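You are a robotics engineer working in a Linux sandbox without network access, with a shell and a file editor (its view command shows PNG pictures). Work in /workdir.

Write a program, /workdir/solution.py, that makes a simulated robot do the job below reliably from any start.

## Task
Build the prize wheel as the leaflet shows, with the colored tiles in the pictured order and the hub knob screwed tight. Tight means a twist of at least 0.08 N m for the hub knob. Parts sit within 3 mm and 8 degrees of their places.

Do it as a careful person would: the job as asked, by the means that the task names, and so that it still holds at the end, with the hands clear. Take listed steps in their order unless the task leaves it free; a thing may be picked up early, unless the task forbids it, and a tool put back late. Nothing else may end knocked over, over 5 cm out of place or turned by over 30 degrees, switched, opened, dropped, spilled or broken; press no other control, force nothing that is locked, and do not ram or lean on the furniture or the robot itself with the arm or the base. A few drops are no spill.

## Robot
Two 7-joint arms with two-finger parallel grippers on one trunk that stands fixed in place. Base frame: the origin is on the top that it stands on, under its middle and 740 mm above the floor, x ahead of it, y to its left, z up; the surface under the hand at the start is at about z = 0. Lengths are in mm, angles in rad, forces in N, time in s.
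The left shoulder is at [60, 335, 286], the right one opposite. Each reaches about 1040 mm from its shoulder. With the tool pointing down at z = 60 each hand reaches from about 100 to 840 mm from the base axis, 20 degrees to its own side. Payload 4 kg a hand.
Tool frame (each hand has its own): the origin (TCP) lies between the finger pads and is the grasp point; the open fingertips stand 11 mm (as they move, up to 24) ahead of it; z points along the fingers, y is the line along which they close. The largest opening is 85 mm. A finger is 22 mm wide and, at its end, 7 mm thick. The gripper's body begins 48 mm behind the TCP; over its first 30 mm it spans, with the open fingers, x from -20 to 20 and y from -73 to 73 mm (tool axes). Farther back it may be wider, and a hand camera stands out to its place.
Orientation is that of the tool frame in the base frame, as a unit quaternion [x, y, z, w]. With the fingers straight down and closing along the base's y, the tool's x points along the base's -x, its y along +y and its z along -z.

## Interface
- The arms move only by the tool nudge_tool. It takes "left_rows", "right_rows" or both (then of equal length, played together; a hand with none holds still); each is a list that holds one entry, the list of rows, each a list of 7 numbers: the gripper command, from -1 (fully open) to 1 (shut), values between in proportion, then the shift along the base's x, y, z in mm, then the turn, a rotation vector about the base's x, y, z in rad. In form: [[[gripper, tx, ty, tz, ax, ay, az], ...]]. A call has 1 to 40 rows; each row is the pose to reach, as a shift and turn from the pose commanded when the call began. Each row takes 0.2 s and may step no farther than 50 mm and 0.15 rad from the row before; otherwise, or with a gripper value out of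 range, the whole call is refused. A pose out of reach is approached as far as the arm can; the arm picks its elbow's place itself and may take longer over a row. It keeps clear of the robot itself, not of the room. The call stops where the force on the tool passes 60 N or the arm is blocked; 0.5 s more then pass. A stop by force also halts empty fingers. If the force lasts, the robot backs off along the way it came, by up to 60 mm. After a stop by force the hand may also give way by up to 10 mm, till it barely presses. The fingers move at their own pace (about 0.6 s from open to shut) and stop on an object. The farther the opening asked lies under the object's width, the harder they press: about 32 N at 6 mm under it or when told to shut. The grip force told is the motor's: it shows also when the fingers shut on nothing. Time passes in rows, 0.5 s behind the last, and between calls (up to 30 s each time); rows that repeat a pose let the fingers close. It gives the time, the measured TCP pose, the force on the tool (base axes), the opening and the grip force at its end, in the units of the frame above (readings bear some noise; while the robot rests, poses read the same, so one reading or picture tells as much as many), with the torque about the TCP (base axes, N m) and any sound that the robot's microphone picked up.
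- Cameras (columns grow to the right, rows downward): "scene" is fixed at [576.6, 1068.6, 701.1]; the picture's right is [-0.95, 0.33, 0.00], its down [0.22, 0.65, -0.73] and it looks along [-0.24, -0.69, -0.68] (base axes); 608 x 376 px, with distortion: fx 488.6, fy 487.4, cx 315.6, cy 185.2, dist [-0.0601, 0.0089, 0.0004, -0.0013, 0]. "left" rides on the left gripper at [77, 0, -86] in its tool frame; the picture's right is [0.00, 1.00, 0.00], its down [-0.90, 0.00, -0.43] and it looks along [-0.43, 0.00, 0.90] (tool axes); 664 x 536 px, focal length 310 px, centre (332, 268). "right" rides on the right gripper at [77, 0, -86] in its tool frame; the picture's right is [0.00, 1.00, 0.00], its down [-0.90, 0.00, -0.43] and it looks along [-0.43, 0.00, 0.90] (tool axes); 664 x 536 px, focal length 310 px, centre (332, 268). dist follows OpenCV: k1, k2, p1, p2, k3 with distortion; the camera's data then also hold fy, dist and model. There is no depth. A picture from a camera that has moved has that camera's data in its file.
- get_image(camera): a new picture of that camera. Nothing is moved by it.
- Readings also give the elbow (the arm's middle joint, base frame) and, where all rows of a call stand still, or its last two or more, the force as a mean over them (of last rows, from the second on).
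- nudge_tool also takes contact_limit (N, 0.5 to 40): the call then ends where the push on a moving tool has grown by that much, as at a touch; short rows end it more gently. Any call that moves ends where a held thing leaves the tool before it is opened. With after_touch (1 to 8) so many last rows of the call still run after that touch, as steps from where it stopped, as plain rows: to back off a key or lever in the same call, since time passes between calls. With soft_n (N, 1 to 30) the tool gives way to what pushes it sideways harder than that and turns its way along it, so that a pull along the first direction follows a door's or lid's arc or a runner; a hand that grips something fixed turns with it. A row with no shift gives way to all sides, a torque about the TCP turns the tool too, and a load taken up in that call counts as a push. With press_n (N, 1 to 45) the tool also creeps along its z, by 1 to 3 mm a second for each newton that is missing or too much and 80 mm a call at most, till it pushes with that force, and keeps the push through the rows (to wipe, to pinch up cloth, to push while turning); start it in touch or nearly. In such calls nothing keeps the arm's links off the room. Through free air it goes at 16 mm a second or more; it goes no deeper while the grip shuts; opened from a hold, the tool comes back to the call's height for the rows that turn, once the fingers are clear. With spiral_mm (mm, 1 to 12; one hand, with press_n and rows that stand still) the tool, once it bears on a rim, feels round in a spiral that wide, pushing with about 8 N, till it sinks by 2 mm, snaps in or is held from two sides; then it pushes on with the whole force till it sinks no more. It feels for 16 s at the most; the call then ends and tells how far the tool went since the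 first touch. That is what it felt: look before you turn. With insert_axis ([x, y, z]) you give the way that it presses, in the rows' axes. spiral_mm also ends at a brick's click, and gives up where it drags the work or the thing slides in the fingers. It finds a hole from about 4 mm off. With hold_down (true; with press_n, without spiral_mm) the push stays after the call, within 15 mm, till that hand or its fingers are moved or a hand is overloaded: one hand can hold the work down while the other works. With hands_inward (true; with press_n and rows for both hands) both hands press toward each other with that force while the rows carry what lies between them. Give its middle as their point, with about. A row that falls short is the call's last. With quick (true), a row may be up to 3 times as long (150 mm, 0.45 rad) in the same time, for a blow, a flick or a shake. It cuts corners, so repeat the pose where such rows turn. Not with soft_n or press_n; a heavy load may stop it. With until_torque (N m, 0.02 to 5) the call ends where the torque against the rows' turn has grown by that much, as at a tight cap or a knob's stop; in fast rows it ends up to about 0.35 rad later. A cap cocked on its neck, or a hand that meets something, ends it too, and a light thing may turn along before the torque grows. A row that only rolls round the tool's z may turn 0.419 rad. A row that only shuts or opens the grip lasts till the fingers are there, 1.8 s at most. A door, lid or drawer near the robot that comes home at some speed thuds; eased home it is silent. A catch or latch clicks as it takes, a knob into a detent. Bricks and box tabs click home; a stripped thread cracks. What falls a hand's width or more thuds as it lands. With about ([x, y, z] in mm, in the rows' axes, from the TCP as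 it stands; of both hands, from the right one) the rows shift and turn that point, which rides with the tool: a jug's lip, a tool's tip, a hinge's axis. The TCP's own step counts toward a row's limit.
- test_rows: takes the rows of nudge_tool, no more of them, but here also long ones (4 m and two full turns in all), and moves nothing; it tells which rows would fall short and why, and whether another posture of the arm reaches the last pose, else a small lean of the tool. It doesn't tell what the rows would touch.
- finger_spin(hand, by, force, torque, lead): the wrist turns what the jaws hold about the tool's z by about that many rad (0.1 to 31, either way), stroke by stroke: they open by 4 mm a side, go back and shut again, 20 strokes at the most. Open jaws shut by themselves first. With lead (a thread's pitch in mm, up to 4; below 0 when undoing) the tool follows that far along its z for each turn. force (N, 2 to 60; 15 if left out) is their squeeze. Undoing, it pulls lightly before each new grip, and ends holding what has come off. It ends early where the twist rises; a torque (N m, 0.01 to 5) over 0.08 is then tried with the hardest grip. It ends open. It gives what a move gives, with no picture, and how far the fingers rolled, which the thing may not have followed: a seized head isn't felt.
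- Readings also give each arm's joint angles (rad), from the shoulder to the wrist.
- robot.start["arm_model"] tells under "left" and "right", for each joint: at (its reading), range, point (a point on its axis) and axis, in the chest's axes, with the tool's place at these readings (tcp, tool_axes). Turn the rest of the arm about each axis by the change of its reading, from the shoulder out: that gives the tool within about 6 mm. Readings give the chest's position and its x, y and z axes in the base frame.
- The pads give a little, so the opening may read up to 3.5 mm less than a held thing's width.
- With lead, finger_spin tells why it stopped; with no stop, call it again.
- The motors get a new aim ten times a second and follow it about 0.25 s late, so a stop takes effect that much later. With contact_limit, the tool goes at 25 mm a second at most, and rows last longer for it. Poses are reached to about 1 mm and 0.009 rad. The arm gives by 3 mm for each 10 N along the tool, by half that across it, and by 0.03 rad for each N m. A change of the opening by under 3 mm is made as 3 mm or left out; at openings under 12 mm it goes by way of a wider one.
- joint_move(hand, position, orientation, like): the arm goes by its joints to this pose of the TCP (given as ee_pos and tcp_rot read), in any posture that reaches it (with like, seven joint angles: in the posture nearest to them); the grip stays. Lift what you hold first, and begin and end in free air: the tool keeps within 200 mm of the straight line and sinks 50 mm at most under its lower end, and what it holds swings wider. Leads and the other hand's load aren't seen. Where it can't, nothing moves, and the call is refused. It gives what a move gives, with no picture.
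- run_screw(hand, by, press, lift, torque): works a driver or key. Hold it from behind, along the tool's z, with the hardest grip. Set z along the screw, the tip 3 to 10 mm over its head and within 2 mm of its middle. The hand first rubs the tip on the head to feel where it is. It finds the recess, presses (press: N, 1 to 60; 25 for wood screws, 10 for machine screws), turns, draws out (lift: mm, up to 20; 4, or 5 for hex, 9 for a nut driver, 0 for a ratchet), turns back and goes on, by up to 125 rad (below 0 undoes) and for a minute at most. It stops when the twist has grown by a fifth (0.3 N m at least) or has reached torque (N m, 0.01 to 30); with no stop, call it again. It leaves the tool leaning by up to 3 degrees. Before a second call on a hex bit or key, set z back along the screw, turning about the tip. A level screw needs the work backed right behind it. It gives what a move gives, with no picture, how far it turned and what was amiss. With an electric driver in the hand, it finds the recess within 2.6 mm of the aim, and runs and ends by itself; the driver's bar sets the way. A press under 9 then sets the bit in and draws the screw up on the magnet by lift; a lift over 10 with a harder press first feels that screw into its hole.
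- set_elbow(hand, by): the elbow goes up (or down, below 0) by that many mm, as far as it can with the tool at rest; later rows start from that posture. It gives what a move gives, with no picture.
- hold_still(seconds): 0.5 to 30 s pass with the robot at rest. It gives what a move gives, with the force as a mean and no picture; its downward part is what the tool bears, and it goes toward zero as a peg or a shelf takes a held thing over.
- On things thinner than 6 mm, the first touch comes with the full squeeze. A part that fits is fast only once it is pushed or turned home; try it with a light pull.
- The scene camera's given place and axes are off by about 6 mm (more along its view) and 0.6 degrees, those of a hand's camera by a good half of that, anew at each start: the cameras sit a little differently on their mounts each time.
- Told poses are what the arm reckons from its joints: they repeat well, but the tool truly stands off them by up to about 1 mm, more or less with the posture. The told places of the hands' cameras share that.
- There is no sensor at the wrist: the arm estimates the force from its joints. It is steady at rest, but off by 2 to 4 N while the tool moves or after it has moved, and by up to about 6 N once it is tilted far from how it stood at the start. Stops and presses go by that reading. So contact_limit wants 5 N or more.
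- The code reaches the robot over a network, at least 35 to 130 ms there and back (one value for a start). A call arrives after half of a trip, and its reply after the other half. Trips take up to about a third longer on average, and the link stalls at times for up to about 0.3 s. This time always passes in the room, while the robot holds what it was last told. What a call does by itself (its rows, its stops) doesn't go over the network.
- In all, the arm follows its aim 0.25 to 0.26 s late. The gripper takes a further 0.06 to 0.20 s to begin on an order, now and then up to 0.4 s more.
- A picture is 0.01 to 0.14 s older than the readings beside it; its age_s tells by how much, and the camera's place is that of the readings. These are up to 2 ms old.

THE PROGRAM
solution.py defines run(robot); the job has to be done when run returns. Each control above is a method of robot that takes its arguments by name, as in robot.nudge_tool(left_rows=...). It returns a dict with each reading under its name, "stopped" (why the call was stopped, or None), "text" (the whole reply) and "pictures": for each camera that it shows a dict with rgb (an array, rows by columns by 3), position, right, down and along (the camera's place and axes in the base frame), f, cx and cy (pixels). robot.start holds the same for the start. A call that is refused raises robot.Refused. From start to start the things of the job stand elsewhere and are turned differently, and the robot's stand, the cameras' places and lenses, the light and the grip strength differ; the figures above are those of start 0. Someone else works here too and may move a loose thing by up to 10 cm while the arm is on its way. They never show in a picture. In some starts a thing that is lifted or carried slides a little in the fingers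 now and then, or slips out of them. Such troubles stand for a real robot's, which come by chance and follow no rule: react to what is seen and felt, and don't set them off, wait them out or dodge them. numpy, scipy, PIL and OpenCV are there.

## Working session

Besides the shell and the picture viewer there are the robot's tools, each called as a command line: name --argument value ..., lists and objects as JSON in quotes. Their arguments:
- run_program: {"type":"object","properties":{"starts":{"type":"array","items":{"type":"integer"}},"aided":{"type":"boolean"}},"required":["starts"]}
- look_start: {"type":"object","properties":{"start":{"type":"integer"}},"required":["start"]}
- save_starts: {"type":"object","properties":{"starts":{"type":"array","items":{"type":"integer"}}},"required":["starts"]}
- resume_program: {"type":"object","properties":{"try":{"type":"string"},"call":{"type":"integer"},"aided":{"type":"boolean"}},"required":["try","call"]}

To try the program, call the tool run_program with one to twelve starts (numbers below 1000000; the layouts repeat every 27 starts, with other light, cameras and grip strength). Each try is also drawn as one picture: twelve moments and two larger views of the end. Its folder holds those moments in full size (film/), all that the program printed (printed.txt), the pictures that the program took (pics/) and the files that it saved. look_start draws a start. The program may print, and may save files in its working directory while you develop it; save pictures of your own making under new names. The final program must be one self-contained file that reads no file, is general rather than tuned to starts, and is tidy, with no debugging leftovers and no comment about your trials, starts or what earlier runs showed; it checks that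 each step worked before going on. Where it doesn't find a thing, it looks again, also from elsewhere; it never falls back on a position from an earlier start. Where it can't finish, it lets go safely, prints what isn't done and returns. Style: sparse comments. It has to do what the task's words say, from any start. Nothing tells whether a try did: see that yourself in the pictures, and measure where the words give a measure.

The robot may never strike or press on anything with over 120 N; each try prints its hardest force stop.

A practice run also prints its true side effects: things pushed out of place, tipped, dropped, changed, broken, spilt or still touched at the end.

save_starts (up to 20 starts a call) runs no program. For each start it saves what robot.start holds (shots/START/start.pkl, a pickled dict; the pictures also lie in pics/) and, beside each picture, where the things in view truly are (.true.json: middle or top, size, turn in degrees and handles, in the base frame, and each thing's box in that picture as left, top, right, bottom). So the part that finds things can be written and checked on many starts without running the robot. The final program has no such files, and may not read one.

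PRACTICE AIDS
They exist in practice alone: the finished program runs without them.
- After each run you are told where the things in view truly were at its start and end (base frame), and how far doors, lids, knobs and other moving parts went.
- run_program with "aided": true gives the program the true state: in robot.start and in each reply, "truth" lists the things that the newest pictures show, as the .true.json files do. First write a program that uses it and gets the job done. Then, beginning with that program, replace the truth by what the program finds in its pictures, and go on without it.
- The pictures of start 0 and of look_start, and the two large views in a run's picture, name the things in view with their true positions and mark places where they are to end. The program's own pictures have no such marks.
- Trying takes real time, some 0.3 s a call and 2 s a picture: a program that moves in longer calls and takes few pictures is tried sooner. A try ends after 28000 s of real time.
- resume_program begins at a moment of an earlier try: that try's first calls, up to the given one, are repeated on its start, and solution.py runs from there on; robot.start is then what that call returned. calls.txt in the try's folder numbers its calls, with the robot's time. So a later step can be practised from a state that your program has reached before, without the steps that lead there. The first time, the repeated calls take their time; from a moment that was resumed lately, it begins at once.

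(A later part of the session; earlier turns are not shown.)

```bash
cd /workdir && sed -n 1,620p dev/g_job.py
```

```text
# ---------------------------------------------------------------- the parts

@dataclass(eq=False)
class Part:
    name: str
    shape: Shape
    colours: list  # sets of colours to look for
    rests: list  # orientations in which it may lie
    level: float = 0.0  # height of its origin when it stands on the table
    turns: int = 1  # how many turns about its axis look alike; 0 for a round part
    flips: bool = False  # whether it is the same either way up
    grips: list = ()
    base: "Part" = None
    seat: Pose = None  # in the frame of the base
    entry: float = 0.0  # how far above the seat it may first meet the base
    drop: float = 0.0  # how far above the seat the fingers may let go
    pushes: tuple = (7,)  # with which it is pressed into the seat
    slender: bool = False  # too much so to stand on the table
    tilts: tuple = (0, PI)  # of its axis, when it is at rest
    stands: list = ()  # rare orientations, tried only at close range
    pose: Pose = None
    sure: bool = False  # measured from nearby, and not missed since
    tamped: bool = False
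    done: bool = False

    def alike(self, pose):
        return [pose * flat(0, 0, 0, a) for a in np.arange(self.turns or 12) * 2 * PI / (self.turns or 12)]


@dataclass(eq=False)
class Grip:
    cost: float
    tool: Pose  # in the frame of the part
    width: float
    pinch: tuple
    slack: float = 11.0

    @property
    def opening(self):
        return min(self.width + self.slack, 85)


def spun(count, period=2 * PI, tip=np.zeros(3)):
    return [rotm(EZ * period * k / count) @ rotm(tip) for k in range(count)]


def tumbled(most):
    """Orientations of a round part, its axis up to that many degrees off the vertical."""
    return [R for tilt in np.radians(np.arange(0, most + 1, 22.5))
            for R in spun(max(1, round(16 * np.sin(tilt))), tip=EY * tilt)]


def grips(width, pinch, depths, spins, most_lean, cost=0.0):
    """The pinch point lies at a depth behind the fingertips; a leaning pad may also take it near its corner."""
    found = []
    for spin, lean, depth in product(spins, range(-most_lean, most_lean + 1, 5), depths):
        tool = hand_down(pinch, np.radians(spin), np.radians(lean))
        for aside in (0, -5, 5, -8, 8) if abs(lean) >= 10 else (0,):
            found.append(Grip(cost + max(lean, -1.5 * lean) / 6 + (depths[0] - depth) / 2 + abs(aside) / 3,
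                              tool * Pose((aside, 0, depth - tip_reach(width))), width, pinch))
    return found


KNOB_TORQUE, KNOB_PITCH = 0.12, 1.0
WOOD, TEAL = ("wood", "brown", "orange", "pale orange", "yellow"), ("teal", "dark teal")


def kit():
    around = range(0, 360, 30)
    foot = Part("foot", FOOT, [("black",)], spun(24), done=True)
    bearing = Part("bearing", BEARING, [("white", "black")], tumbled(90), 3.5, 0, True,
                   grips(22, (0, 0, 0), [2.6, 1.4], around, 90), foot, flat(0, 0, FOOT_TOP + 3.5),
                   entry=AXLE_TOP - FOOT_TOP, drop=SHOULDER - FOOT_TOP + 3)
    wheel = Part("wheel", WHEEL, [WOOD + TILE_ORDER + TEAL + ("white",)], spun(6, PI / 3), 0, 6, False,
                 grips(34, (0, 0, 22), [9], around, 0) + grips(34, (0, 0, 28), [5], around, 0, 3),
                 foot, flat(0, 0, FOOT_TOP + 7), entry=AXLE_TOP - FOOT_TOP - 7)
    tile_grips = grips(49, (0, 0, 3), [3.3, 1.5], [90, 270], 45)
    tile_grips += [replace(grip, cost=grip.cost + 8, slack=4.5) for grip in tile_grips]
    tile_grips += grips(80.4, (14, 0, 2), [4, 2], [0, 180], 50, 4) + grips(49, (0, 0, 0), [4], [90, 270], 180, 12)
    on_edge = [R @ swing(polar(1, a), -EZ) for a in (0, 2.1, PI) for R in spun(24)]
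    tiles = [Part(f"{colour} tile", TILE, [(colour, f"pale {colour}")], spun(24), 6.5, 1, False, tile_grips, wheel,
                  flat(*polar(TILE_CIRCLE, a, POCKET_FLOOR + 6.5), a), entry=5.5, tilts=(0, PI / 2, PI), stands=on_edge)
             for colour, a in zip(TILE_ORDER, np.radians(range(30, 360, 60)))]
    peg_grips = grips(9.6, (0, 0, 14), [7, 3], around, 90) + grips(5.8, (0, 0, -6), [2.3], around, 180, 6)
    peg_grips += [Grip(12, Pose(R=R @ rotm(EX * PI / 2)) * grip.tool.shifted(EX * aside), 36.7, grip.pinch)
                  for grip in grips(36.7, (0, 0, 0), [1.8], [0, 180], 0) for R in spun(12) for aside in (0, -8, 8)]
    pegs = [Part("peg", PEG, [("yellow", "orange"), WOOD], tumbled(180), 19, 0, False, peg_grips, wheel,
                 flat(*at, POCKET_FLOOR + 19), entry=12, drop=4, pushes=(10, 18), slender=True, tilts=(0, 1.51))
            for at in polygon(SOCKET_CIRCLE, 6)]
    washer = Part("washer", WASHER, [("white",)], tumbled(90), 2, 0, True, grips(26, (0, 0, 0), [3.5, 1.2], around, 90),
                  wheel, flat(0, 0, HUB_TOP + 2), entry=16, drop=8)
    knob_grips = grips(29.6, (0, 0, 4), [5, 2.5], around, 180) + grips(17.8, (0, 0, -9.5), [6, 3], around, 180)
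    knob = Part("knob", KNOB, [TEAL], tumbled(180), 13, 0, False, knob_grips, wheel,
                flat(0, 0, HUB_TOP + 17), entry=12, drop=7.5)
    post = Part("post", POST, [("brown",), WOOD], spun(6, PI / 2) + spun(12, PI, EY * PI / 2), 40, 4, True,
                grips(14, (0, 0, 17), [9, 4], range(0, 360, 90), 90), foot, flat(POST_HOLE, 0, FOOT_TOP + 28),
                entry=12, drop=6, pushes=(10, 18), slender=True)
    pointer = Part("pointer", POINTER, [("red",), ("red", "pink")], spun(24), 6, 1, True,
                   grips(24, (0, 0, 2), [6, 4, 2.5], [0, 180], 45), post, flat(0, 0, 34), entry=12, drop=6, pushes=(10, 18))
    return foot, bearing, wheel, tiles, pegs, washer, knob, post, pointer


# ---------------------------------------------------------------- the bench

class Bench:
    """Keeps track of where the things are."""

    def __init__(self, robot):
        self.robot = robot
        self.arm, self.idle = Arm(robot, "left"), Arm(robot, "right")
        (self.foot, self.bearing, self.wheel, self.tiles, self.pegs,
         self.washer, self.knob, self.post, self.pointer) = kit()
        self.rack = Part("rack", LONG_RACK, [WOOD + TEAL + ("white", "black")], spun(24))
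        self.stand = Part("stand", SHORT_RACK, [WOOD + ("red",)], spun(12, PI), turns=2)
        self.steps = [self.bearing, self.wheel, *self.tiles, *self.pegs, self.washer, self.knob, self.post, self.pointer]
        self.things = [self.foot, self.rack, self.stand, *self.steps]
        self.scene_camera = Camera(Pose())
        self.overviews, self.ground = [], []
        self.tight = False
        self.home = None  # where the wheel belongs while it is drawn aside

    @property
    def arms(self):
        return self.arm, self.idle

    def scene(self, reply=None):
        picture = (reply or self.robot.get_image(camera="scene"))["pictures"]["scene"]
        return View(picture, self.scene_camera, told_camera(picture))

    def others(self, part, near, reach=150):
        return [(t.shape, t.pose) for t in self.things if t is not part and t is not self.arm.load
                and t.pose and norm(t.pose.p - near) < reach + t.shape.radius]

    def occluders(self, part, views):
        found = self.others(part, part.pose.p)
        return found + [(self.arm.load.shape, v.tool * self.arm.held) for v in views[-1:] if self.arm.load]

    def put(self, part, pose):
        """Notes a new pose, for the part and for what sits on it."""
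        for t in self.steps:
            if t.done and t.base is part:
                self.put(t, t.pose.shifted(pose.p - part.pose.p) if t is self.wheel else pose * part.pose.inv() * t.pose)
        part.pose = pose

    def accept(self, part, pose, views):
        """Notes a measured pose: of those that look alike, the one that fits what was known."""
        if part.flips and pose.axis[2] < -0.1:
            pose = pose * OVER
        if pose.tilt < 0.035 and not (part is self.wheel and part.done):
            pose = pose.levelled()
        known = part.pose or pose
        if not part.turns:
            level_y = rotm(EZ * heading(pose.axis)) @ rotm(EY * pose.tilt)
            pose = Pose(pose.p, level_y if np.sin(pose.tilt) > 0.15 else swing(known.axis, pose.axis) @ known.R)
        pose = min(part.alike(pose), key=lambda p: angle(p, known) - 4 * self.tiles_seen(part, p, views))
        if part is self.wheel and part.done and norm(pose.p - known.p) > 4:
            self.put(self.foot, self.foot.pose.shifted((pose.p - known.p) * [1, 1, 0]))
            self.foot.sure = False
        self.put(part, pose)
        part.sure = True

    def tiles_seen(self, part, pose, views):
        """How many of the part's tiles show their colour where they would be."""
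        return sum(colour_share(views, TILE, pose * tile.seat, tile.colours[0]) > 0.4
                   for tile in self.tiles if tile.done and tile.base is part)

    def inside(self, point):
        """How far a point lies within the area over which the kit was laid out."""
        if len(self.ground) < 3:
            return -1000.0
        return cv2.pointPolygonTest(cv2.convexHull(np.float32(self.ground)), tuple(map(float, point[:2])), True)

    def plausible(self, pose):
        """Tells a thing from its drawing on the leaflet."""
        return pose.on_table or self.inside(pose.p) > -60

    def spotted(self, views, part):
        found = [pose for view in views for pose in sightings([view], part)
                 if self.plausible(pose) and view.sees(pose(part.shape.cloud)).mean() > 0.55]
        return sorted(found, key=merit, reverse=True)

    def twins(self, part):
        return [(t.shape, t.pose) for t in self.steps if t is not part and t.shape is part.shape and (t.sure or t.done)]

    def stray_pegs(self, views, part):
        """Where a peg may lie; the other pegs are blotted out of the views."""
        if part not in self.pegs:
            return []
        for view, twin in product(views, self.twins(part)):
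            view.ignore(*twin)
        return [pose for pose in streaks(views, part, self.others(part, self.wheel.pose.p, 300)) if self.plausible(pose)]

    def scan(self, near):
        """Wide views from above the places known to be free, the nearest first."""
        yield self.scene()
        spots = self.ground or [arm.aim.p[:2] for arm in self.arms]
        for turn in (0, 2.2, -2.2):
            visited = []
            for spot in sorted(spots, key=lambda s: norm(s - near[:2])):
                arm = self.arm if self.ground else min(self.arms, key=lambda a: norm(a.aim.p[:2] - spot))
                away = spot - arm.kin.shoulder[:2]
                tool = hand_down([*(spot + unit(away) * max(280 - norm(away), 0)), OVERHEAD + 25], heading(away) + PI + turn)
                if all(norm(spot - other) > 170 for other in visited) and arm.reaches(tool, OVERHEAD):
                    visited.append(spot)
                    arm.travel(tool, OVERHEAD)
                    yield arm.look()

    def sight(self, part):
        """Finds roughly where a thing stands."""
        views, scan = self.overviews, self.scan(self.foot.pose.p if self.foot.pose else np.zeros(3))
        while True:
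            for pose in self.spotted(views, part):
                free = all(shape.distance(at.inv()([pose.p])) > 5 for shape, at in self.others(part, pose.p))
                if free and pose.overlap > 0.7 and pose.support > 0.33:
                    part.pose = pose
                    self.ground.append(pose.p[:2])
                    return
            views = [next(scan, None)]
            if not views[0]:
                raise Trouble(f"the {part.name} is not to be seen")
            self.overviews += views

    def stereo(self, point, turn=0.0, height=135):
        """Two views of the point from side by side."""
        arm = self.arm
        facing = heading(-arm.aim.R[:, 0]) + turn
        for lean, off_axis, turn in product((0, -0.35, -0.6), (0.4, 0.22, 0.03), TURNS):
            tool = hand_down((0, 0, height), facing + turn, lean)
            eye, ray = tool(TOLD_MOUNT.p), tool.R @ (-np.sin(off_axis), 0, np.cos(off_axis))
            tool = arm.above(tool.shifted((point - eye - ray * (point[2] - eye[2]) / ray[2]) * [1, 1, 0]))
            pair = sorted((tool.shifted(side * 65 * tool.R[:, 1]) for side in (-1, 1)), key=lambda p: norm(p.p - arm.aim.p))
            if all(arm.kin.solve(p) is not None and self.inside(p.p) > -130 for p in pair) and all(map(arm.reaches, pair)):
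                arm.opening = arm.opening if arm.load else 85
                with suppress(Trouble):
                    return [arm.travel(p) or arm.look() for p in pair]
                break
        return []

    def recognise(self, part, views):
        """Looks for a part in a pair of close views and notes its pose."""
        if not views:
            return False
        if part.shape.extent > 60:
            others = self.others(part, views[0].tool.p, 300)
            rough = [pose for pose in self.spotted(views, part)[:3] if pose.overlap > 0.55]
            rough += [pose.turned(rotm(EZ * PI), pose(part.shape.middle)) for pose in rough if part is self.rack]
            rough += [pose * flat(0, 0, 0, a) for pose in rough for a in (-0.1, 0.1) if part is self.foot]
            sigma = [5, 5, 2, 0.05, 0.05, 0.2] if part is self.wheel else [5, 5, 0.5, 0, 0, 0.2]
            found = [fit(views, part.shape, pose, sigma, COARSE, others) for pose in rough]
            if part is self.wheel and found and best(found).support < 0.6:
                found.append(tipped_wheel(views, rough[0], others))
            found.sort(key=lambda p: -p.support * p.count)
        else:
            found = [pose for pose in self.stray_pegs(views, part) if pose.support > 0.58]
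            fixed = [(t.shape, t.pose) for t in (self.rack, self.stand) if t.sure]
            found += [pose for pose in sightings(views, part, fixed) if merit(pose) > 1.15 and self.plausible(pose)
                      and (part not in self.pegs or clearance(PEG, pose.raised(4), self.others(part, pose.p)) > -3.5)]
        for pose in found:
            apart = all(norm(pose.p - twin.p) > 15 for _, twin in self.twins(part))
            if apart and pose.support > 0.4 and pose(part.shape.cloud)[:, 2].min() > -4 - part.shape.extent / 10:
                self.accept(part, lettered_side(views, pose) if part in self.tiles else pose, views)
                return True
        return False

    def confirm(self, part, views):
        """Measures a part that should be about where it was; tells whether it is."""
        others, last = self.occluders(part, views), part.pose
        tilted = np.sin(last.tilt) > 0.05
        sigma = [5, 5, 0.1, 0.01, 0.01, 0.15] if tilted else [5, 5, 0.8, 0.005, 0.005, 0.15 * bool(part.turns)]
        pose = best(fit(views, part.shape, last, sigma, spans, others) for spans in (FINE, COARSE))
        if pose.count < 25:  # too little of it shows to tell
            return part.sure
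        if part in (self.wheel, self.foot) and pose.support < 0.78:
            start = pose if part is self.wheel else last
            turned = (fit(views, part.shape, start * flat(0, 0, 0, a), sigma, COARSE[2:], others) for a in SIXTH)
< truncated lines 277-354 >
...          part.pose = self.rack.pose * flat(*stud, 15 + part.level)
        for part in (self.post, self.pointer):
            part.pose = self.stand.pose.raised(16)
        for group in ((self.washer, self.bearing, self.knob), (self.post, self.pointer), self.tiles):
            for part in group:
                if not part.sure:
                    views = self.stereo(part.pose.p)
                    for other in group:
                        if not other.sure and norm(other.pose.p - part.pose.p) < 120:
                            self.recognise(other, views)
        self.foot.done = False
        self.locate(self.foot)
        self.foot.done = True


# ---------------------------------------------------------------- the job

class Job(Bench):
    def awkwardness(self, part, tool, width, opening):
        """What it costs to have the hand there, and the angle of its last joint; None where it can't be."""
        arm, lean = self.arm, PI - tool.tilt
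        if lean > 1.15 or lean > 0.55 and self.inside(tool.p - 300 * tool.axis) < -60:
            return None
        others = self.others(part, tool.p, 150 + 200 * lean) + [(ARM_BASE, Pose(a.kin.shoulder)) for a in self.arms]
        room = 2 + clearance(hand_shape(round(width)), tool, others, 2)
        room = room > 2.15 and min(room, clearance(hand_shape(round(opening)), tool.raised(2), others, 4))
        q = arm.kin.solve(tool) if room > 0.3 else None
        if q is None or arm.kin.solve(arm.above(tool)) is None:
            return None
        strain = 5 * max(abs(q[6]) - 2.6, 0) + 6 * max(abs(q[4]) - 1.3, 0) + 15 * max(0.45 - q[5], 0)
        return 1.5 * (4 - room) + 3 * lean ** 2 + strain, q[6]

    def plan(self, part, goals, most_lean=PI):
        """The best grip that can both take the part and bring it to one of the goals."""
        queue = [(grip.cost, i, "own", 0) for i, grip in enumerate(part.grips) if PI - grip.tool.tilt < most_lean + 0.01]
        heapify(queue)
        known, asked = {}, 0
        while queue and asked < 12:
            cost, i, stage, wrist = heappop(queue)
            grip = part.grips[i]
            if stage == "own":
                here = self.awkwardness(part, part.pose * grip.tool, grip.width, grip.opening)
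                if here and hand_shape(round(grip.width) + 2, 0.8).distance(grip.tool.inv()(part.shape.cloud)) > -0.3:
                    heappush(queue, (cost + here[0] + 0.2 * abs(here[1] - self.arm.joints[6]), i, "taken", here[1]))
            elif stage == "taken":
                costs = []
                for tool in (goal * grip.tool for goal in goals):
                    key = tuple(np.round(np.r_[tool.p, 50 * tool.R.ravel()] + 0.137))
                    if key not in known:
                        known[key] = self.awkwardness(part, tool, grip.width, min(grip.width + 5, 85))
                    costs += [known[key][0] + 0.2 * abs(known[key][1] - wrist)] if known[key] else []
                if costs:
                    heappush(queue, (cost + min(costs), i, "brought", 0))
            elif self.arm.reaches(part.pose * grip.tool):
                note("plan", part, cost, grip.tool, grip.width)
                return grip
            else:
                asked += 1
        return None

    def best_goal(self, goals, drop):
        arm, ranked = self.arm, []
        for goal in goals:
            there = self.awkwardness(arm.load, (goal * arm.held.inv()).raised(drop + 1.5), arm.width, min(arm.width + 5, 85))
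            if there:
                ranked.append((there[0] + 0.4 * abs(there[1] - arm.joints[6]), goal))
        for _, goal in sorted(ranked, key=lambda r: r[0])[:6]:
            if arm.reaches(goal * arm.held.inv()):
                return goal
        return None

    def seats(self, part):
        if part in (self.wheel, self.pointer):
            return [Pose((part.base.pose * part.seat).p, rotm(EZ * self.heading_of(part)))]
        return part.alike(part.base.pose * part.seat)

    def heading_of(self, part):
        base = part.base
        return min((p.yaw for p in base.alike(base.pose)), key=lambda yaw: abs(wrap(yaw - self.foot.pose.yaw)))

    def seat(self, part):
        return min(self.seats(part), key=lambda s: angle(s, part.pose))

    def handy(self, point):
        return self.inside(point) > -1 and 280 < norm((point - self.arm.kin.shoulder)[:2]) < 640

    def free_spots(self, part):
        """Bare places on the table that the arm reaches with ease, the best first."""
        grid = product(*(np.arange(min(values), max(values) + 1, 20) for values in zip(*self.ground)))
        ranked = []
        for p in (np.r_[spot, 0.0] for spot in (self.ground[1], *grid)):
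            if self.handy(p):
                room = min([s.distance(at.inv()([p + EZ * (at.p[2] + 3)])) for s, at in self.others(part, p)] + [150])
                if room > part.shape.extent + 8:
                    ranked.append((norm(p - part.pose.p) - 8 * min(room, part.shape.extent + 70), p))
        return [p for _, p in sorted(ranked, key=lambda r: r[0])]

    def resting(self, part, spot, tilt):
        """The poses in which a part lies at a spot with its axis tilted that much."""
        rolls = spun(4 if part.turns else 12) if tilt else [np.eye(3)]
        return [part.shape.grounded(Pose(spot, R @ roll)) for R in spun(12, tip=EY * tilt) for roll in rolls]

    # ------------------------------------------------------------ handling

    def reach_for(self, part, grip):
        """Closes the fingers on a part, looking twice on the way."""
        arm, views = self.arm, []
        arm.opening = grip.opening
        for approach in (arm.above, lambda tool: tool.raised(32)):
            (arm.move if views else arm.travel)(approach(part.pose * grip.tool))
            views.append(arm.look())
            was = part.pose
            if not self.confirm(part, views) or angle(was, part.pose) > 0.3:
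                raise Trouble(f"the {part.name} is not where it was")
        tool = part.pose * grip.tool
        arm.follow([tool.raised(22), tool], 5, contact_limit=7)
        if arm.pose.p[2] > tool.p[2] + 2.5:
            part.sure = False
            raise Trouble(f"something is in the way of the {part.name}")
        arm.width = grip.width
        arm.grip(0)
        if not arm.holds():
            part.sure = False
            arm.grip(grip.opening)
            raise Trouble(f"the fingers missed the {part.name}")
        view = arm.look()
        axes = frame(view.tool.R[:, 1])
        pose = view.tool * grip.tool.inv()
        pose = pose.shifted(axes @ ((part.pose.p - pose.p) @ axes * [1, 0, 1]))
        pose = fit([view], part.shape, pose, [0.15, 0.2, 0.1, 0.003, 0.003, 0.003], FINE, self.others(part, pose.p), axes)
        arm.load, arm.hold = part, grip
        arm.held = view.tool.inv() * pose
        note("taken", part, pose, (arm.held * grip.tool).p)

    def pick(self, part, grip):
        self.reach_for(part, grip)
        self.arm.move(self.arm.aim.raised(30), 10)

    def feel_hold(self, view):
        """Measures whether the load has slid or turned between the pads; tells whether it could be seen."""
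        arm, part = self.arm, self.arm.load
        axes, last, large = frame(view.tool.R[:, 1]), view.tool * arm.held, part.shape.girth > 35
        measure = partial(fit, [view], part.shape, others=self.others(part, last.p), axes=axes, pivot=arm.hold.pinch)
        swivel = 0 if part in self.pegs else 0.1  # a peg's tip shows too faintly to tell
        roll = 0.05 if part is self.knob else 0.004  # its tapered head tips sideways
        sigma = [0.2, 0.2, 2, roll, swivel, 0.03 * bool(part.turns)]
        same = measure(last, [0.2, 0.2, 0.4, roll, 0.003, 0.003], FINE if part is self.knob else FINE[2:])
        fits = [measure(last, sigma, spans) for spans in (FINE, COARSE, WIDE)]
        if swivel and best(fits).support < 0.75:
            turns = np.outer(SIXTH[::2], EZ) if part is self.wheel else np.outer(SIXTH[1::2] * 1.5, axes[:, 1])
            fits += [measure(same.turned(rotm(turn), same(arm.hold.pinch)), sigma, COARSE[1:]) for turn in turns]
        for start, aside in product([same, best(fits)] if part is self.wheel else [same], (-5, -2.5, 0, 2.5, 5)):
            pose = measure(start.shifted(aside * axes[:, 0]), [1.5, 0.2, 0.3, roll, swivel / 3, sigma[5]], COARSE[2:])
            fits += [pose] if large or norm(pose.p - last.p) > 2.2 else []
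        pose = best(fits)
        held = view.tool.inv() * pose
        note("held", part, same.support, pose.support, held.p - arm.held.p, np.degrees(rotv(held.R @ arm.held.R.T)), np.degrees(rotv((view.tool.inv() * same).R @ arm.held.R.T)))
        if pose.support > max(same.support + 0.15 * (not large), 0.62 if angle(held, arm.held) > 0.15 else 0.45):
            arm.held = held
        elif part is self.knob and same.support > 0.62:
            arm.held = view.tool.inv() * same
        return max(same.support, pose.support) > (0.45 if swivel else 0.25)

    def release(self):
        arm, part = self.arm, self.arm.load
        if part:
            part.pose, part.sure, arm.load = arm.pose * arm.held, False, None
            arm.grip(min(arm.width + 5, 85))
        arm.move(arm.above(arm.aim.raised(10), CRUISE + 5), 12)

    def set_down(self, choices):
        """Lays the load in the first of the choices of poses that the arm can reach."""
        arm = self.arm
        goal = next(filter(None, (self.best_goal(goals, 6) for goals in choices)), None)
        if not goal:
            raise Trouble(f"there is no way to set the {arm.load.name} down")
        arm.travel((goal * arm.held.inv()).raised(20))
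        self.feel_hold(arm.look())
        tool = goal * arm.held.inv()
        arm.move(tool.raised(12), 10)
        arm.move(tool.raised(-1), 2, contact_limit=5)
        self.release()

    def put_aside(self):
        """Frees the hand: the load goes on the table, if need be just as it is held."""
        arm, part = self.arm, self.arm.load
        spots = self.free_spots(part)[:30:10]
        as_held = [[part.shape.grounded(Pose(spot, R @ arm.aim.R @ arm.held.R)) for R in spun(12)] for spot in spots]
        self.set_down([self.resting(part, spot, PI / 2 * part.slender) for spot in spots] + as_held)

    def lying_on(self, part):
        """The loose parts that would be thrown off if this one were lifted."""
        return [other for other in self.steps if other is not part and not other.done and norm(other.pose.p - part.pose.p) < 150
                and other.pose(other.shape.middle)[2] > part.pose(part.shape.middle)[2]
                and min(clearance(part.shape, part.pose.raised(h), [(other.shape, other.pose)]) for h in (4, 8, 14, 20)) < -1.5]

    def shift(self, part, make_room=True):
        """Sets a part down at a free spot, nearer to upright or within easier reach; else one that is in its way."""
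        now, spots = part.pose.tilt, self.free_spots(part)[:30:10]
        if now > 1.9:  # let go past the upright, it topples onto its other side
            tilts = [1.2] * (part in self.tiles) + [1.4, PI / 2, now]
        else:
            tilts = [0, min(now, 0.7 if part.flips else 1.2)]
        for tilt in [PI / 2, now] if part.slender else tilts:
            choices = [[goal for goal in self.resting(part, spot, tilt)
                        if norm(goal.p - part.pose.p) > 30 or angle(goal, part.pose) > 1] for spot in spots]
            grip = self.plan(part, [goal.raised(min(part.drop, 6)) for goals in choices for goal in goals])
            if grip:
                self.pick(part, grip)
                return self.set_down(choices)
        part.sure = False
        for other in self.steps if make_room else ():
            if other is not part and not other.done and other.shape.distance(other.pose.inv()(part.pose(part.shape.cloud))) < 10:
                self.locate(other)
                return self.shift(other, False)
        raise (Buried if part.pose.p[2] < FOOT_TOP else Trouble)(f"the {part.name} can't be taken up")

    def slide(self, part):
        """Draws the foot and wheel aside by the hub, or back again, to uncover what has rolled under the rim."""
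        arm, wheel, foot = self.arm, self.wheel, self.foot
        wheel.sure = False
        self.locate(wheel)
        around = [(t.shape, t.pose) for t in self.things if t.sure and not t.done and t is not part]

        def clear(way):
            swept = [(t.shape, t.pose.shifted(s * way + EZ * 3)) for t in (foot, wheel) for s in (0.5, 1)]
            return self.handy(wheel.pose.p + way) and all(clearance(*body, around) > 1 for body in swept)

        ways = sorted((polar(far, a) for far in (90, 60) for a in TURNS), key=lambda w: -norm(wheel.pose.p + w - part.pose.p))
        ways = [(self.home.p - wheel.pose.p) * [1, 1, 0]] if self.home else list(filter(clear, ways))
        grip = ways and self.plan(wheel, [wheel.pose], 0)
        if grip:
            self.reach_for(wheel, grip)
            arm.load, start = None, arm.pose.p
            arm.move(arm.aim.shifted(ways[0]), 5, contact_limit=25)
            self.home = None if self.home else wheel.pose
            self.put(foot, foot.pose.shifted((arm.pose.p - start) * [1, 1, 0]))
            foot.sure = wheel.sure = False
            arm.grip(grip.opening)
            self.release()

    def insert(self, part):
        """Brings the load over its seat and down, as far as it goes with ease."""
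        arm = self.arm
        seat = self.best_goal(self.seats(part), part.drop)
        if not seat:
            raise Trouble(f"there is no way to bring the {part.name} to its place")
        sidestep = Pose((0, 22 * (part is self.pointer), 0))  # it would hide the post
        arm.travel((seat * arm.held.inv()).raised(part.entry + 16) * sidestep)
        base_shows = part is not self.wheel
        for aside in (0, 0, 1.3, -1.3, 2.6, -2.6):
            for height in (7, 3):
                view = arm.look()
                self.feel_hold(view)
                if base_shows and not self.confirm(part.base, [view]):
                    raise Trouble(f"the {part.base.name} is not where it was")
                base_shows = base_shows and part is not self.pointer
                seat = min(self.seats(part), key=lambda s: angle(s, seat))
                tool = (seat * arm.held.inv()).shifted(aside * frame(view.tool.R[:, 1])[:, 0])
                arm.move(tool.raised(part.entry + height), 12)
            arm.move(tool.raised(-1.5), 1.6, contact_limit=5)
            note("touch", part, arm.pose.p - tool.p, arm.read("ft_force"))
            if part.slender and tool.tilt > 2.8 or arm.pose.p[2] < tool.p[2] + max(part.entry - 5, part.drop):
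                for force in part.pushes:
                    arm.press(force, 5)
                    note("press", part, force, arm.pose.p - tool.p, arm.read("ft_force"))
                    if arm.pose.p[2] < tool.p[2] + 1:
```

```bash
cd /workdir && sed -n 274,358p dev/g_job.py; echo ......; sed -n 620,830p dev/g_job.py
```

```text
        if part in (self.wheel, self.foot) and pose.support < 0.78:
            start = pose if part is self.wheel else last
            turned = (fit(views, part.shape, start * flat(0, 0, 0, a), sigma, COARSE[2:], others) for a in SIXTH)
            pose = best([pose, *(p for p in turned if p.count > pose.count / 2)])
        newest = fit(views[-1:], part.shape, pose, [0.3] * 3 + [0] * 3, (1.5,), others)
        note("confirm", part, pose, newest.support)
        part.sure = pose.support > 0.4 and (newest.support > 0.4 or newest.count < 25)
        if part.sure:
            self.accept(part, pose, views)
        return part.sure

    def locate(self, part):
        """Makes sure of a part: first where it was, then further afield."""
        guide = self.wheel if part is self.foot else part.base
        if part.done and not part.sure and guide.done and part is not self.wheel:
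            guide.sure = False
            self.locate(guide)
        near = part.pose.p
        for turn in (0, PI / 2):
            views = [] if part.sure else self.stereo(part.pose(part.shape.middle), turn)
            if part.sure or part.done and views and self.confirm(part, views) or self.recognise(part, views):
                return
        tried = []
        for view in self.scan(near):
            leads = distinct(tried + self.stray_pegs([view], part)[:2] + self.spotted([view], part)[:3], 50)
            for pose in leads[len(tried):]:
                if self.recognise(part, self.stereo(pose.p)):
                    return
            tried = leads
        raise Buried(f"the {part.name} is not to be seen")

    def park(self, arm):
        side = np.sign(arm.kin.shoulder[1])
        spot = np.array([*self.ground[1], 220]) if arm is self.arm else np.array([260, 250 * side, OVERHEAD + 30])
        arm.travel(hand_down(spot, heading(spot - arm.kin.shoulder) + PI), CRUISE if arm is self.arm else OVERHEAD)

    def calibrate(self):
        """Fits the hand camera's mount on the wheel, seen from three sides."""
        arm, wheel, height = self.arm, self.wheel, OVERHEAD
        for _ in range(4):
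            views = []
            inward = heading(arm.kin.shoulder - wheel.pose.p)
            for turn in sorted((-2, 0, 2), key=lambda t: t * np.sign(arm.joints[6])):
                arm.travel(hand_down([*wheel.pose.p[:2], 135], inward + turn), height)
                views.append(arm.look())
                height = CRUISE
            if self.recognise(wheel, views[-1:]):
                wheel.pose, mount = WHEEL.grounded(wheel.pose.levelled()), TOLD_MOUNT
                for _ in range(2):
                    shifts = [(0, 0, 0), *product((-3, 3), (-3, 3), (-6, 0, 6))]
                    mount = best(fit_mount(views, mount * Pose(shift), wheel.pose) for shift in shifts)
                note("calibrated", mount)
                if mount.support > 0.72:
                    arm.camera.mount = mount
                    self.confirm(wheel, views)
                    return
            else:
                wheel.sure = False
                self.locate(wheel)
        raise Trouble("the hand's camera can't be measured")

    def survey(self):
        start = self.robot.start
        self.overviews = [self.scene(start), *(arm.view(start["pictures"][arm.name]) for arm in self.arms)]
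        self.sight(self.foot)
        self.arm, self.idle = sorted(self.arms, key=lambda a: norm(a.kin.shoulder - self.foot.pose.p))
        self.park(self.idle)
        self.sight(self.wheel)
        self.calibrate()
        self.overviews.append(self.scene())
        for tile in self.tiles:
            self.sight(tile)
        for part in (self.rack, self.stand):
            self.sight(part)
            self.locate(part)
            self.ground[-1] = part.pose.p[:2]
        self.ground += [p[:2] for p in self.rack.pose([(x, 20, 0) for x in (-120, 120)])]
        for peg, slot in zip(self.pegs, PEG_SLOTS):
            peg.pose, peg.sure = self.rack.pose * flat(*slot, 8 + peg.level), True
        for part, stud in zip((self.bearing, self.washer, self.knob), STUDS):
            part.pose = self.rack.pose * flat(*stud, 15 + part.level)
        for part in (self.post, self.pointer):
            part.pose = self.stand.pose.raised(16)
        for group in ((self.washer, self.bearing, self.knob), (self.post, self.pointer), self.tiles):
            for part in group:
......
                    if arm.pose.p[2] < tool.p[2] + 1:
                        break
            view = arm.look()
            seen, off = self.feel_hold(view), seat.inv() * view.tool * arm.held
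            note("in", part, seen, off)
            if seen and -8 < off.p[2] < part.drop + 2 and off.tilt < 0.12:
                return
            arm.move(arm.aim.raised(tool.p[2] + part.entry + 16 - arm.aim.p[2]), 8)
        part.base.sure = False
        raise Trouble(f"the {part.name} does not go in")

    def from_above(self, point, gap):
        """The upright hand with its fingertips at a point, turned as little as may be."""
        arm = self.arm
        for lean, turn in product(np.radians(range(0, -40, -5)), TURNS):
            tool = hand_down(point, heading(-arm.aim.R[:, 0]) + turn, lean) * Pose((0, 0, -tip_reach(gap)))
            if arm.kin.solve(tool) is not None and arm.kin.solve(arm.above(tool)) is not None and arm.reaches(tool):
                return tool
        raise Trouble("a place is out of reach")

    def tamp(self, part):
        """Presses a part home with the fingertips, astride the axle where it is on that."""
        arm, seat = self.arm, self.seat(part)
        arm.opening = 14.5 if part in (self.bearing, self.washer) else 0
        tool = self.from_above([*seat.p[:2], seat(part.shape.cloud)[:, 2].max()], arm.opening)
        arm.travel(arm.above(tool))
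        arm.move(tool.raised(part.pose.p[2] - seat.p[2] + 5), 12)
        arm.move(tool.raised(-2), 2, contact_limit=5)
        force, most = 12, 20 if part in self.tiles else 45
        for _ in range(14):
            before = arm.pose.p[2]
            arm.press(force, 8)
            note("tamp", part, force, arm.pose.p - tool.p, arm.read("ft_force"))
            sunk = before - arm.pose.p[2]
            if sunk < 5:
                if arm.pose.p[2] < tool.p[2] + 1.5 or force == most and sunk < 0.5:
                    break
                force = min(force + 6, most)
        part.tamped = True
        arm.move(arm.aim.raised(3), 3)
        arm.grip(30)
        self.release()

    def screw(self):
        """Turns the knob between the fingers until the twist rises."""
        arm, knob = self.arm, self.knob
        seat = self.seat(knob)
        knob.pose = seat.raised(knob.pose.p[2] - seat.p[2])
        grip = self.plan(knob, [seat], 0)
        if not grip:
            raise Trouble("the knob is out of reach")
        self.reach_for(knob, grip)
        arm.load, knob.sure = None, False
        for _ in range(4):
            text = arm.call("finger_spin", hand=arm.name, by=20.0, force=15, torque=KNOB_TORQUE, lead=KNOB_PITCH)
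            self.tight = "rose to the torque" in text
            if self.tight or arm.gap < 20:
                break
        arm.opening = 50
        self.release()

    def inspect(self, part, views):
        """Looks for a part in or above its seat, and notes whether it is home."""
        seat = self.seat(part)
        aside, droop = (1.2, 0.06) if part in (*self.tiles, self.pointer) else (0.7, 0.01)
        sigma = [aside, aside, 2, droop, droop, 0.03 * bool(part.turns)]
        shape = WASHER_FACE if part is self.washer else part.shape
        pose = best(fit(views, shape, seat.raised(height), sigma, COARSE[2:], self.others(part, seat.p))
                    for height in np.arange(0, part.entry + 1, 4))
        note("inspect", part, pose.support, colour_share(views, part.shape, pose, part.colours[0]), pose.p - seat.p, np.degrees(angle(pose, seat)))
        part.pose, part.sure = pose, pose.support > 0.45 and colour_share(views, part.shape, pose, part.colours[0]) > 0.35
        part.done = part.sure and self.started(part) and pose.p[2] < seat.p[2] + (2.6 if part.tamped else 1.8)
        part.done = part.done and (part is not self.knob or self.tight)

    def started(self, part):
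        """Whether a part is in its seat or on the way into it."""
        seat = self.seat(part)
        off = seat.inv()(part.pose.p)
        aside, askew = {self.knob: (3.5, 0.25), self.pointer: (2.0, 0.125)}.get(part, (2.3, 0.1))
        return norm(off[:2]) < aside and -3 < off[2] < part.drop + 3.5 and angle(part.pose, seat) < askew

    def check(self, part):
        arm = self.arm
        arm.grip(70)
        views = [arm.look()]
        aside = max((arm.aim.shifted(side * 50 * arm.aim.R[:, 1]) for side in (-1, 1)),
                    key=lambda tool: -abs(norm((tool.p - arm.kin.shoulder)[:2]) - 450))
        arm.move(arm.above(aside, CRUISE + 5))
        views.append(arm.look())
        if part is self.wheel:
            part.pose = self.seat(part)
            self.confirm(part, views)
        elif part is not self.pointer:
            self.confirm(part.base, views)
        self.inspect(part, views)

    # ------------------------------------------------------------ the steps

    def advance(self, part, attempt):
        """Takes a part one stage nearer to its place."""
        arm = self.arm
        self.locate(part.base)
        if part is self.pointer and norm(self.post.pose.p - self.seat(self.post).p) > 6:
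            self.post.done = False
            return self.put_aside() if arm.load else None
        if not arm.load:
            self.locate(part)
            if self.started(part) and part is not self.wheel and (part in (self.bearing, self.knob) or attempt % 3):
                self.screw() if part is self.knob else self.tamp(part)
                return self.check(part)
            for other in self.lying_on(part):
                self.locate(other)
                return self.shift(other)
            if part in (self.wheel, self.post):
                part.pose = min(part.alike(part.pose), key=lambda p: angle(p, self.foot.pose))
            goals = [seat.raised(part.drop) for seat in self.seats(part)]
            grip = self.plan(part, goals, 0 if part is self.knob else 0.45 if part in self.tiles else PI)
            if not grip:
                return self.shift(part)
            self.pick(part, grip)
        self.insert(part)
        self.release()
        self.check(part)

    def recover(self, attempt):
        arm = self.arm
        if arm.load and not arm.holds():
            part, arm.load = arm.load, None
            part.pose, part.sure = Pose([*arm.pose.p[:2], part.level]), False
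            self.wheel.sure = self.wheel.sure and not self.wheel.done
        arm.move(arm.above(arm.aim), 15)
        if arm.load and attempt % 2:
            self.put_aside()

    def fit_in(self, part):
        why, searches = f"the {part.name} is not in its place", 0
        for attempt in range(14):
            if part.done or not part.base.done or searches > 3:
                break
            try:
                self.advance(part, attempt)
            except Trouble as trouble:
                why, buried = str(trouble), isinstance(trouble, Buried)
                searches += buried
                with suppress(Trouble):
                    self.recover(attempt)
                    if buried and self.wheel.done and not self.arm.load:
                        self.slide(part)
        for _ in range(3):
            if self.home and not self.arm.load:
                with suppress(Trouble):
                    self.slide(part)
        if part.base.done and not part.done:
            raise Trouble(why)

    def turn_wheel(self):
        """Leads the wheel by a peg until the tiles stand to the foot's arm as pictured."""
        arm, wheel = self.arm, self.wheel
        by = wrap(self.foot.pose.yaw - wheel.pose.yaw)
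        peg = self.pegs[3]
        grip = self.plan(peg, [peg.pose.turned(rotm(EZ * by), wheel.pose.p)], 0)
        if grip:
            self.reach_for(peg, grip)
            arm.follow([arm.aim.turned(rotm(EZ * by * s), wheel.pose.p) for s in np.linspace(0.1, 1, 10)], 3, contact_limit=10)
            self.release()
            self.put(wheel, wheel.pose.turned(rotm(EZ * by)))
        wheel.sure = False
        self.locate(wheel)

    def review(self):
        """A last look at all that shows; tells whether it is as it should be."""
        self.wheel.sure = False
        self.locate(self.wheel)
        for _ in range(3):
            if abs(wrap(self.foot.pose.yaw - self.wheel.pose.yaw)) > 0.05:
                self.turn_wheel()
        doubtful = [*self.tiles, *self.pegs, self.knob, self.pointer]
        for turn in (0, PI / 2, PI / 2):
            views = self.stereo(self.wheel.pose.p, turn) if doubtful else []
            if views and self.confirm(self.wheel, views):
                for part in doubtful:
                    self.inspect(part, views)
                doubtful = [part for part in doubtful if not part.done]
        return not doubtful

    def run(self):
        try:
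            if not self.ground:
                self.survey()
            for _ in range(3):
                for part in self.steps:
                    if not part.done:
                        checkpoint(self, part)
                    self.fit_in(part)
                if self.review():
                    break
        except Trouble as trouble:
            print(f"Stopped: {trouble}.")
        with suppress(Trouble):
            if self.arm.load:
                self.put_aside()
            self.park(self.arm)
        missing = [part.name for part in self.steps if not part.done]
        print(f"Not in place: {', '.join(missing)}." if missing else "The prize wheel is built.")


def run(robot):
    Job(robot).run()
```

```bash
cd /workdir && cat dev/a_head.py dev/b_shape.py dev/c_parts.py
```

```text
"""Builds the prize wheel: bearing, wheel, tiles, pegs, washer, knob, post, pointer."""
from contextlib import suppress
from dataclasses import dataclass, replace
from functools import cached_property, lru_cache, partial
from heapq import heapify, heappop, heappush
from itertools import product

import cv2
import numpy as np
from scipy.spatial.transform import Rotation as Rot

PI = np.pi
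EX, EY, EZ = np.eye(3)


# ---------------------------------------------------------------- geometry

def rotm(v):
    return cv2.Rodrigues(np.asarray(v, float))[0]


def rotv(R):
    return Rot.from_matrix(R).as_rotvec()


def wrap(a, period=2 * PI):
    return (a + period / 2) % period - period / 2


def unit(v):
    return v / np.linalg.norm(v, axis=-1, keepdims=True)


def norm(v):
    return float(np.linalg.norm(v))


def heading(v):
    return float(np.arctan2(v[1], v[0]))


def polar(r, a, z=0.0):
    return np.array([r * np.cos(a), r * np.sin(a), z])


def swing(a, b):
    """The least rotation that takes the direction a to b."""
    axis = np.cross(a, b)
    if norm(axis) < 1e-9:
        return np.eye(3) if a @ b > 0 else rotm(PI * unit(np.cross(a, [0.6, 0.8, 0.1])))
    return rotm(unit(axis) * np.arctan2(norm(axis), a @ b))


def frame(y):
    """Axes with that y, the x level and the z upward."""
    x = unit(np.cross(y, EZ))
    return np.c_[x, y, np.cross(x, y)]


class Pose:
    def __init__(self, p=(0, 0, 0), R=None):
        self.p = np.array(p, float)
        self.R = np.eye(3) if R is None else np.array(R, float)

    def __call__(self, X):
        return np.asarray(X, float) @ self.R.T + self.p

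    def __mul__(self, other):
        return Pose(self(other.p), self.R @ other.R)

    def inv(self):
        return Pose(-self.R.T @ self.p, self.R.T)

    def shifted(self, d):
        return Pose(self.p + d, self.R)

    def raised(self, height):
        return self.shifted(EZ * height)

    def turned(self, R, about=None):
        about = self.p if about is None else about
        return Pose(about + R @ (self.p - about), R @ self.R)

    @property
    def yaw(self):
        return heading(self.R[:, 0])

    @property
    def axis(self):
        return self.R[:, 2]

    @property
    def tilt(self):
        return float(np.arccos(np.clip(self.R[2, 2], -1, 1)))

    def levelled(self):
        return self.turned(swing(self.axis, EZ))


OVER = Pose(R=np.diag([1.0, -1, -1]))


def between(a, b, s):
    return Pose(a.p + s * (b.p - a.p), rotm(s * rotv(b.R @ a.R.T)) @ a.R)


def angle(a, b):
    return norm(rotv(a.R @ b.R.T))


def flat(x, y, z, yaw=0.0):
    return Pose((x, y, z), rotm(EZ * yaw))


# ---------------------------------------------------------------- shapes

class Shape:
    """A part as convex solids, and the edges by which it is found in a picture."""

    def __init__(self, step=1.5, brass=False, smooth=False):
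        self.step, self.brass, self.smooth = step, brass, smooth
        self.solids, self.barrels = [], []
        self.points, self.tangents = np.zeros((0, 3)), np.zeros((0, 3))
        self.weights, self.shades = np.zeros(0), np.zeros(0)

    def add(self, points, tangents, weight, shade=0):
        """An edge; its shade is 1 where it is known to be lighter on its right, and -1 on its left."""
        if weight:
            self.shades = np.r_[self.shades, np.full(len(points), shade)]
            self.points = np.r_[self.points, points]
            self.tangents = np.r_[self.tangents, np.broadcast_to(tangents, points.shape)]
            self.weights = np.r_[self.weights, np.full(len(points), weight)]
        return self

    def line(self, a, b, weight=1.0):
        a, b = np.array(a, float), np.array(b, float)
        n = max(1, round(norm(b - a) / self.step))
        return self.add(a + (b - a) * ((np.arange(n) + 0.5) / n)[:, None], unit(b - a), weight)

    def loop(self, corners, z, weight=1.0):
        for a, b in zip(corners, np.roll(corners, -1, 0)):
            self.line([*a, z], [*b, z], weight)
        return self

    def ring(self, r, z, at=(0, 0), weight=1.0, shade=0):
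        a = np.linspace(0, 2 * PI, max(16, round(2 * PI * r / self.step)), endpoint=False)
        c, s = np.cos(a), np.sin(a)
        return self.add(np.c_[at[0] + r * c, at[1] + r * s, 0 * a + z], np.c_[-s, c, 0 * a], weight, shade)

    def solid(self, corners, z0, z1, taper=1.0):
        low = np.c_[corners, np.full(len(corners), z0)]
        high = np.c_[taper * low[:, :2], np.full(len(corners), z1)]
        normals = unit(np.cross(np.roll(low, -1, 0) - low, high - low))
        self.solids.append((np.r_[normals, [EZ, -EZ]], np.r_[(normals * low).sum(1), z1, -z0], np.r_[low, high]))
        return self

    def prism(self, corners, z0, z1, top=1.0, bottom=1.0, sides=1.0):
        for c in corners:
            self.line([*c, z0], [*c, z1], sides)
        return self.solid(corners, z0, z1).loop(corners, z1, top).loop(corners, z0, bottom)

    def cylinder(self, r, z0, z1, at=(0, 0), top=1.0, bottom=1.0, sides=1.0):
        if sides:
            self.barrels.append((np.array([*at, 0.0]), r, r, z0, z1, sides))
        return self.solid(polygon(r, 24) + at, z0, z1).ring(r, z1, at, top).ring(r, z0, at, bottom)

    def lathe(self, *profile):
        """A turned body through these radii and heights."""
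        for (r0, z0), (r1, z1) in zip(profile, profile[1:]):
            self.barrels.append((np.zeros(3), r0, r1, z0, z1, 1.0))
            self.solid(polygon(r0, 24), z0, z1, r1 / r0).ring(r0, z0)
        return self.ring(*profile[-1])

    def hides(self, points, eye):
        """Which of the points a solid hides from the eye (both in the shape's frame)."""
        hidden = np.zeros(len(points), bool)
        rays = eye - points
        for normals, offsets, _ in self.solids:
            room = offsets - 0.08 - points @ normals.T
            rate = rays @ normals.T
            t = room / np.where(np.abs(rate) < 1e-9, 1e-9, rate)
            hidden |= np.where(rate < 0, t, 0).max(1) < np.where(rate >= 0, t, 1).min(1)
        return hidden

    def edges(self, eye):
        P, T, W = [self.points], [self.tangents], [self.weights]
        for at, r0, r1, z0, z1, weight in self.barrels:
            d, r = (eye - at)[:2], r0 + (r1 - r0) * (eye[2] - z0) / (z1 - z0)
            if norm(d) > 1.3 * abs(r):
                n = max(2, round((z1 - z0) / self.step))
                for a in heading(d) + np.arccos(r / norm(d)) * np.array([-1, 1]):
                    low, high = at + polar(r0, a, z0), at + polar(r1, a, z1)
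                    P.append(low + np.outer((np.arange(n) + 0.5) / n, high - low))
                    T.append(np.tile(unit(high - low), (n, 1)))
                    W.append(np.full(n, weight))
        P, T, W = np.concatenate(P), np.concatenate(T), np.concatenate(W)
        shades = np.pad(self.shades, (0, len(W) - len(self.shades)))
        seen = ~self.hides(P, eye)
        return P[seen], T[seen], W[seen], shades[seen]

    @cached_property
    def patch(self):
        """The hulls of what shows the part's own colour."""
        return [hull for _, _, hull in self.solids]

    @cached_property
    def cloud(self):
        return np.concatenate([self.points[::2], *(hull for _, _, hull in self.solids)])

    @cached_property
    def radius(self):
        return float(np.linalg.norm(self.cloud, axis=1).max())

    @cached_property
    def middle(self):
        return (self.cloud.min(0) + self.cloud.max(0)) / 2

    @cached_property
    def extent(self):
        return float(np.linalg.norm(self.cloud - self.middle, axis=1).max())

    @cached_property
    def girth(self):
        return float(np.linalg.norm((self.cloud - self.middle)[:, :2], axis=1).max())

    def grounded(self, pose):
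        return pose.raised(-pose(self.cloud)[:, 2].min())

    def distance(self, points):
        """About how far the nearest of the points is from the solids; below 0 inside them."""
        return min((points @ normals.T - offsets).max(1).min() for normals, offsets, _ in self.solids)


def polygon(r, n):
    a = np.arange(n) * 2 * PI / n
    return r * np.c_[np.cos(a), np.sin(a)]


def box(x0, x1, y0, y1):
    return np.array([(x0, y0), (x1, y0), (x1, y1), (x0, y1)], float)


def clearance(shape, pose, others, most=12.0):
    """The room between a shape and the table or the other shapes."""
    points = pose(shape.cloud)
    room = min(most, points[:, 2].min())
    for other, at in others:
        near = points[np.linalg.norm(points - at.p, axis=1) < other.radius + 3 * most]
        if len(near) and room > -3:
            room = min(room, other.distance(at.inv()(near)), shape.distance((pose.inv() * at)(other.cloud)))
    return float(room)

# ---------------------------------------------------------------- the kit

# The leaflet's view from above, counter-clockwise from the pointer.
TILE_ORDER = ("pink", "blue", "yellow", "purple", "green", "orange")

FOOT_TOP, SHOULDER, AXLE_TOP, POST_HOLE = 18.0, 57.5, 73.0, 126.0
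POCKET_FLOOR, RIM_TOP, SOCKET_TOP, HUB_TOP, SOCKET_CIRCLE, TILE_CIRCLE = 5.0, 10.0, 17.0, 32.0, 92.5, 59.5
PEG_SLOTS = [(x, 0) for x in range(-100, 101, 40)]
STUDS = [(80, 42), (30, 42), (-30, 42)]


def foot_shape():
    s = Shape(2.5).cylinder(74.8, 0, 14, bottom=0.3, sides=0)
    s.prism(box(70, 143.8, -17.9, 17.9), 0, FOOT_TOP, bottom=0.3)
    s.step = 1.2
    s.loop(box(-4.4, 4.4, -4.4, 4.4) + (POST_HOLE, 0), FOOT_TOP)
    s.cylinder(3.9, FOOT_TOP, SHOULDER, top=0, bottom=0, sides=0.5)
    return s.cylinder(3, SHOULDER, AXLE_TOP, bottom=0, top=0.5)


def wheel_shape():
    s = Shape(3).solid(polygon(100, 24), 0, RIM_TOP).ring(100, RIM_TOP).ring(84.7, RIM_TOP, weight=0.5)
    s.step = 1.4
    s.cylinder(17, RIM_TOP, HUB_TOP, bottom=0, sides=0.5).ring(4.25, HUB_TOP)
    for at in polygon(SOCKET_CIRCLE, 6):
        s.cylinder(6.75, RIM_TOP, SOCKET_TOP, at, bottom=0, sides=0).ring(3.2, SOCKET_TOP, at)
    return s


def tile_shape():
    a = np.radians(np.linspace(-28.7, 28.7, 9))
    outline = np.r_[[(35.1, -17.8)], 83.8 * np.c_[np.cos(a), np.sin(a)], [(35.1, 17.8)]]
    return Shape(1.5).prism(outline - (TILE_CIRCLE, 0), -6.5, 6.5, sides=0)


def post_shape():
    s = Shape(1.2).prism(box(-6.8, 6.8, -6.8, 6.8), -28, 28)
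    tenon = box(-4, 4, -4, 4)
    return s.prism(tenon, 28, 39.4, bottom=0).prism(tenon, -39.4, -28, top=0)


def pointer_shape():
    s = Shape(1).prism([(-46, -0.6), (-12, -11.8), (11.8, -11.8), (11.8, 11.8), (-12, 11.8), (-46, 0.6)], -5.9, 5.9)
    return s.loop(box(-4.35, 4.35, -4.35, 4.35), 5.9).loop(box(-4.35, 4.35, -4.35, 4.35), -5.9)


def bearing_shape():
    """Its side mirrors the surroundings, so it is known by the light and dark rings on its faces."""
    s = Shape(0.9).cylinder(10.9, -3.5, 3.5, top=0.7, bottom=0.1, sides=0.1)
    for side in (-1, 1):
        for r, weight, shade in ((9.3, 1, 1), (6.0, 1, -1), (4.2, 0.3, 1)):
            s.ring(r, 3.5 * side, weight=weight, shade=shade * side)
    s.patch = Shape().solid(polygon(10.9, 24), 2.5, 3.5).patch
    return s


def long_rack_shape():
    s = Shape(3).prism(box(-135, 135, -25, 65), 0, 8, bottom=0.3, sides=0)
    s.step = 1.2
    for at in PEG_SLOTS:
        s.cylinder(7.2, 8, 20, at, top=0.3, bottom=0, sides=0).ring(4.7, 44.7, at)
    for at in STUDS:
        s.solid(polygon(6, 8) + at, 8, 15).solid(polygon(2.7, 8) + at, 15, 25)
    return s


FOOT, WHEEL, TILE, POST, POINTER = foot_shape(), wheel_shape(), tile_shape(), post_shape(), pointer_shape()
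BEARING = bearing_shape()
WASHER = Shape(0.9).cylinder(13, -2, 2).ring(4.4, 2, shade=1).ring(4.4, -2, shade=-1)
WASHER_FACE = Shape(0.9).solid(polygon(13, 24), -2, 2).ring(13, 2, shade=-1)  # on the hub, its side doesn't show
PEG = Shape(0.8, brass=True).cylinder(2.9, -19, 10.2, top=0).cylinder(4.7, 10.2, 17.7)
KNOB = Shape(1, smooth=True).lathe((8.9, -13), (8.9, -0.3), (15, 2.6), (14.8, 11.3), (13.8, 12.8))
LONG_RACK = long_rack_shape()
SHORT_RACK = Shape(2).prism(box(-75, 75, -22, 22), 0, 16, bottom=0.5)
ARM_BASE = Shape(10).cylinder(58, -290, 70)


def tip_reach(gap):
    """How far the fingertips stand ahead of the TCP."""
    return float(np.sqrt(57.15 ** 2 - (gap / 2 - 6) ** 2) - 32.85)


def pads_shape(gap):
    s, tip = Shape(1), tip_reach(gap)
    for side in (-1, 1):
        inner, outer = side * gap / 2, side * (gap / 2 + 6.6)
        s.solid(box(-11, 11, *sorted((inner, outer))), tip - 37.3, tip)
        for x, y in ((11, inner), (11, outer), (-11, inner)):
            s.line((x, y, tip - 36), (x, y, tip - 6))
        s.line((-6, inner, tip), (6, inner, tip)).line((-10, inner, tip - 37.3), (10, inner, tip - 37.3))
        s.line((11, inner, tip - 37.3), (11, outer, tip - 37.3))
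    return s


@lru_cache(None)
def hand_shape(gap, margin=0.0, whole=True):
    """The fingers as the camera sees them, or the whole hand with the room it needs."""
    s, tip, end = Shape(2), tip_reach(gap), 11 if whole else 8
    for side in (-1, 1):
        def span(a, b):
            return sorted((side * (gap / 2 + a), side * (gap / 2 + b)))
        s.prism(box(-11 - margin, 11 + margin, *span(-margin, 6.6 + margin)), tip - 38, tip - 3.5 + margin, 0, 0)
        s.prism(box(-end - margin, end + margin, *span(-margin, 6.6 + margin)), tip - 3.5, tip + margin, 1, 0, 0)
        s.prism(box(-9, 9, *span(6, 14)), tip - 38, tip - 7, 0, 0)
        s.solid(box(-15, 15, *span(1, 22)), tip - 48, tip - 36)
        s.solid(box(-21, 21, *sorted((side * (gap / 2 - 3), side * min(gap / 2 + 42, 76)))), -90, tip - 44)
    s.step = 10
    s.prism(box(-38, 38, -45, 45), -130, -58, 1, 0)
    if whole:
        s.prism(box(30, 102, -25, 25), -120, -70, 1, 0).prism(polygon(50, 8), -340, -130, 0, 0)
    return s
```

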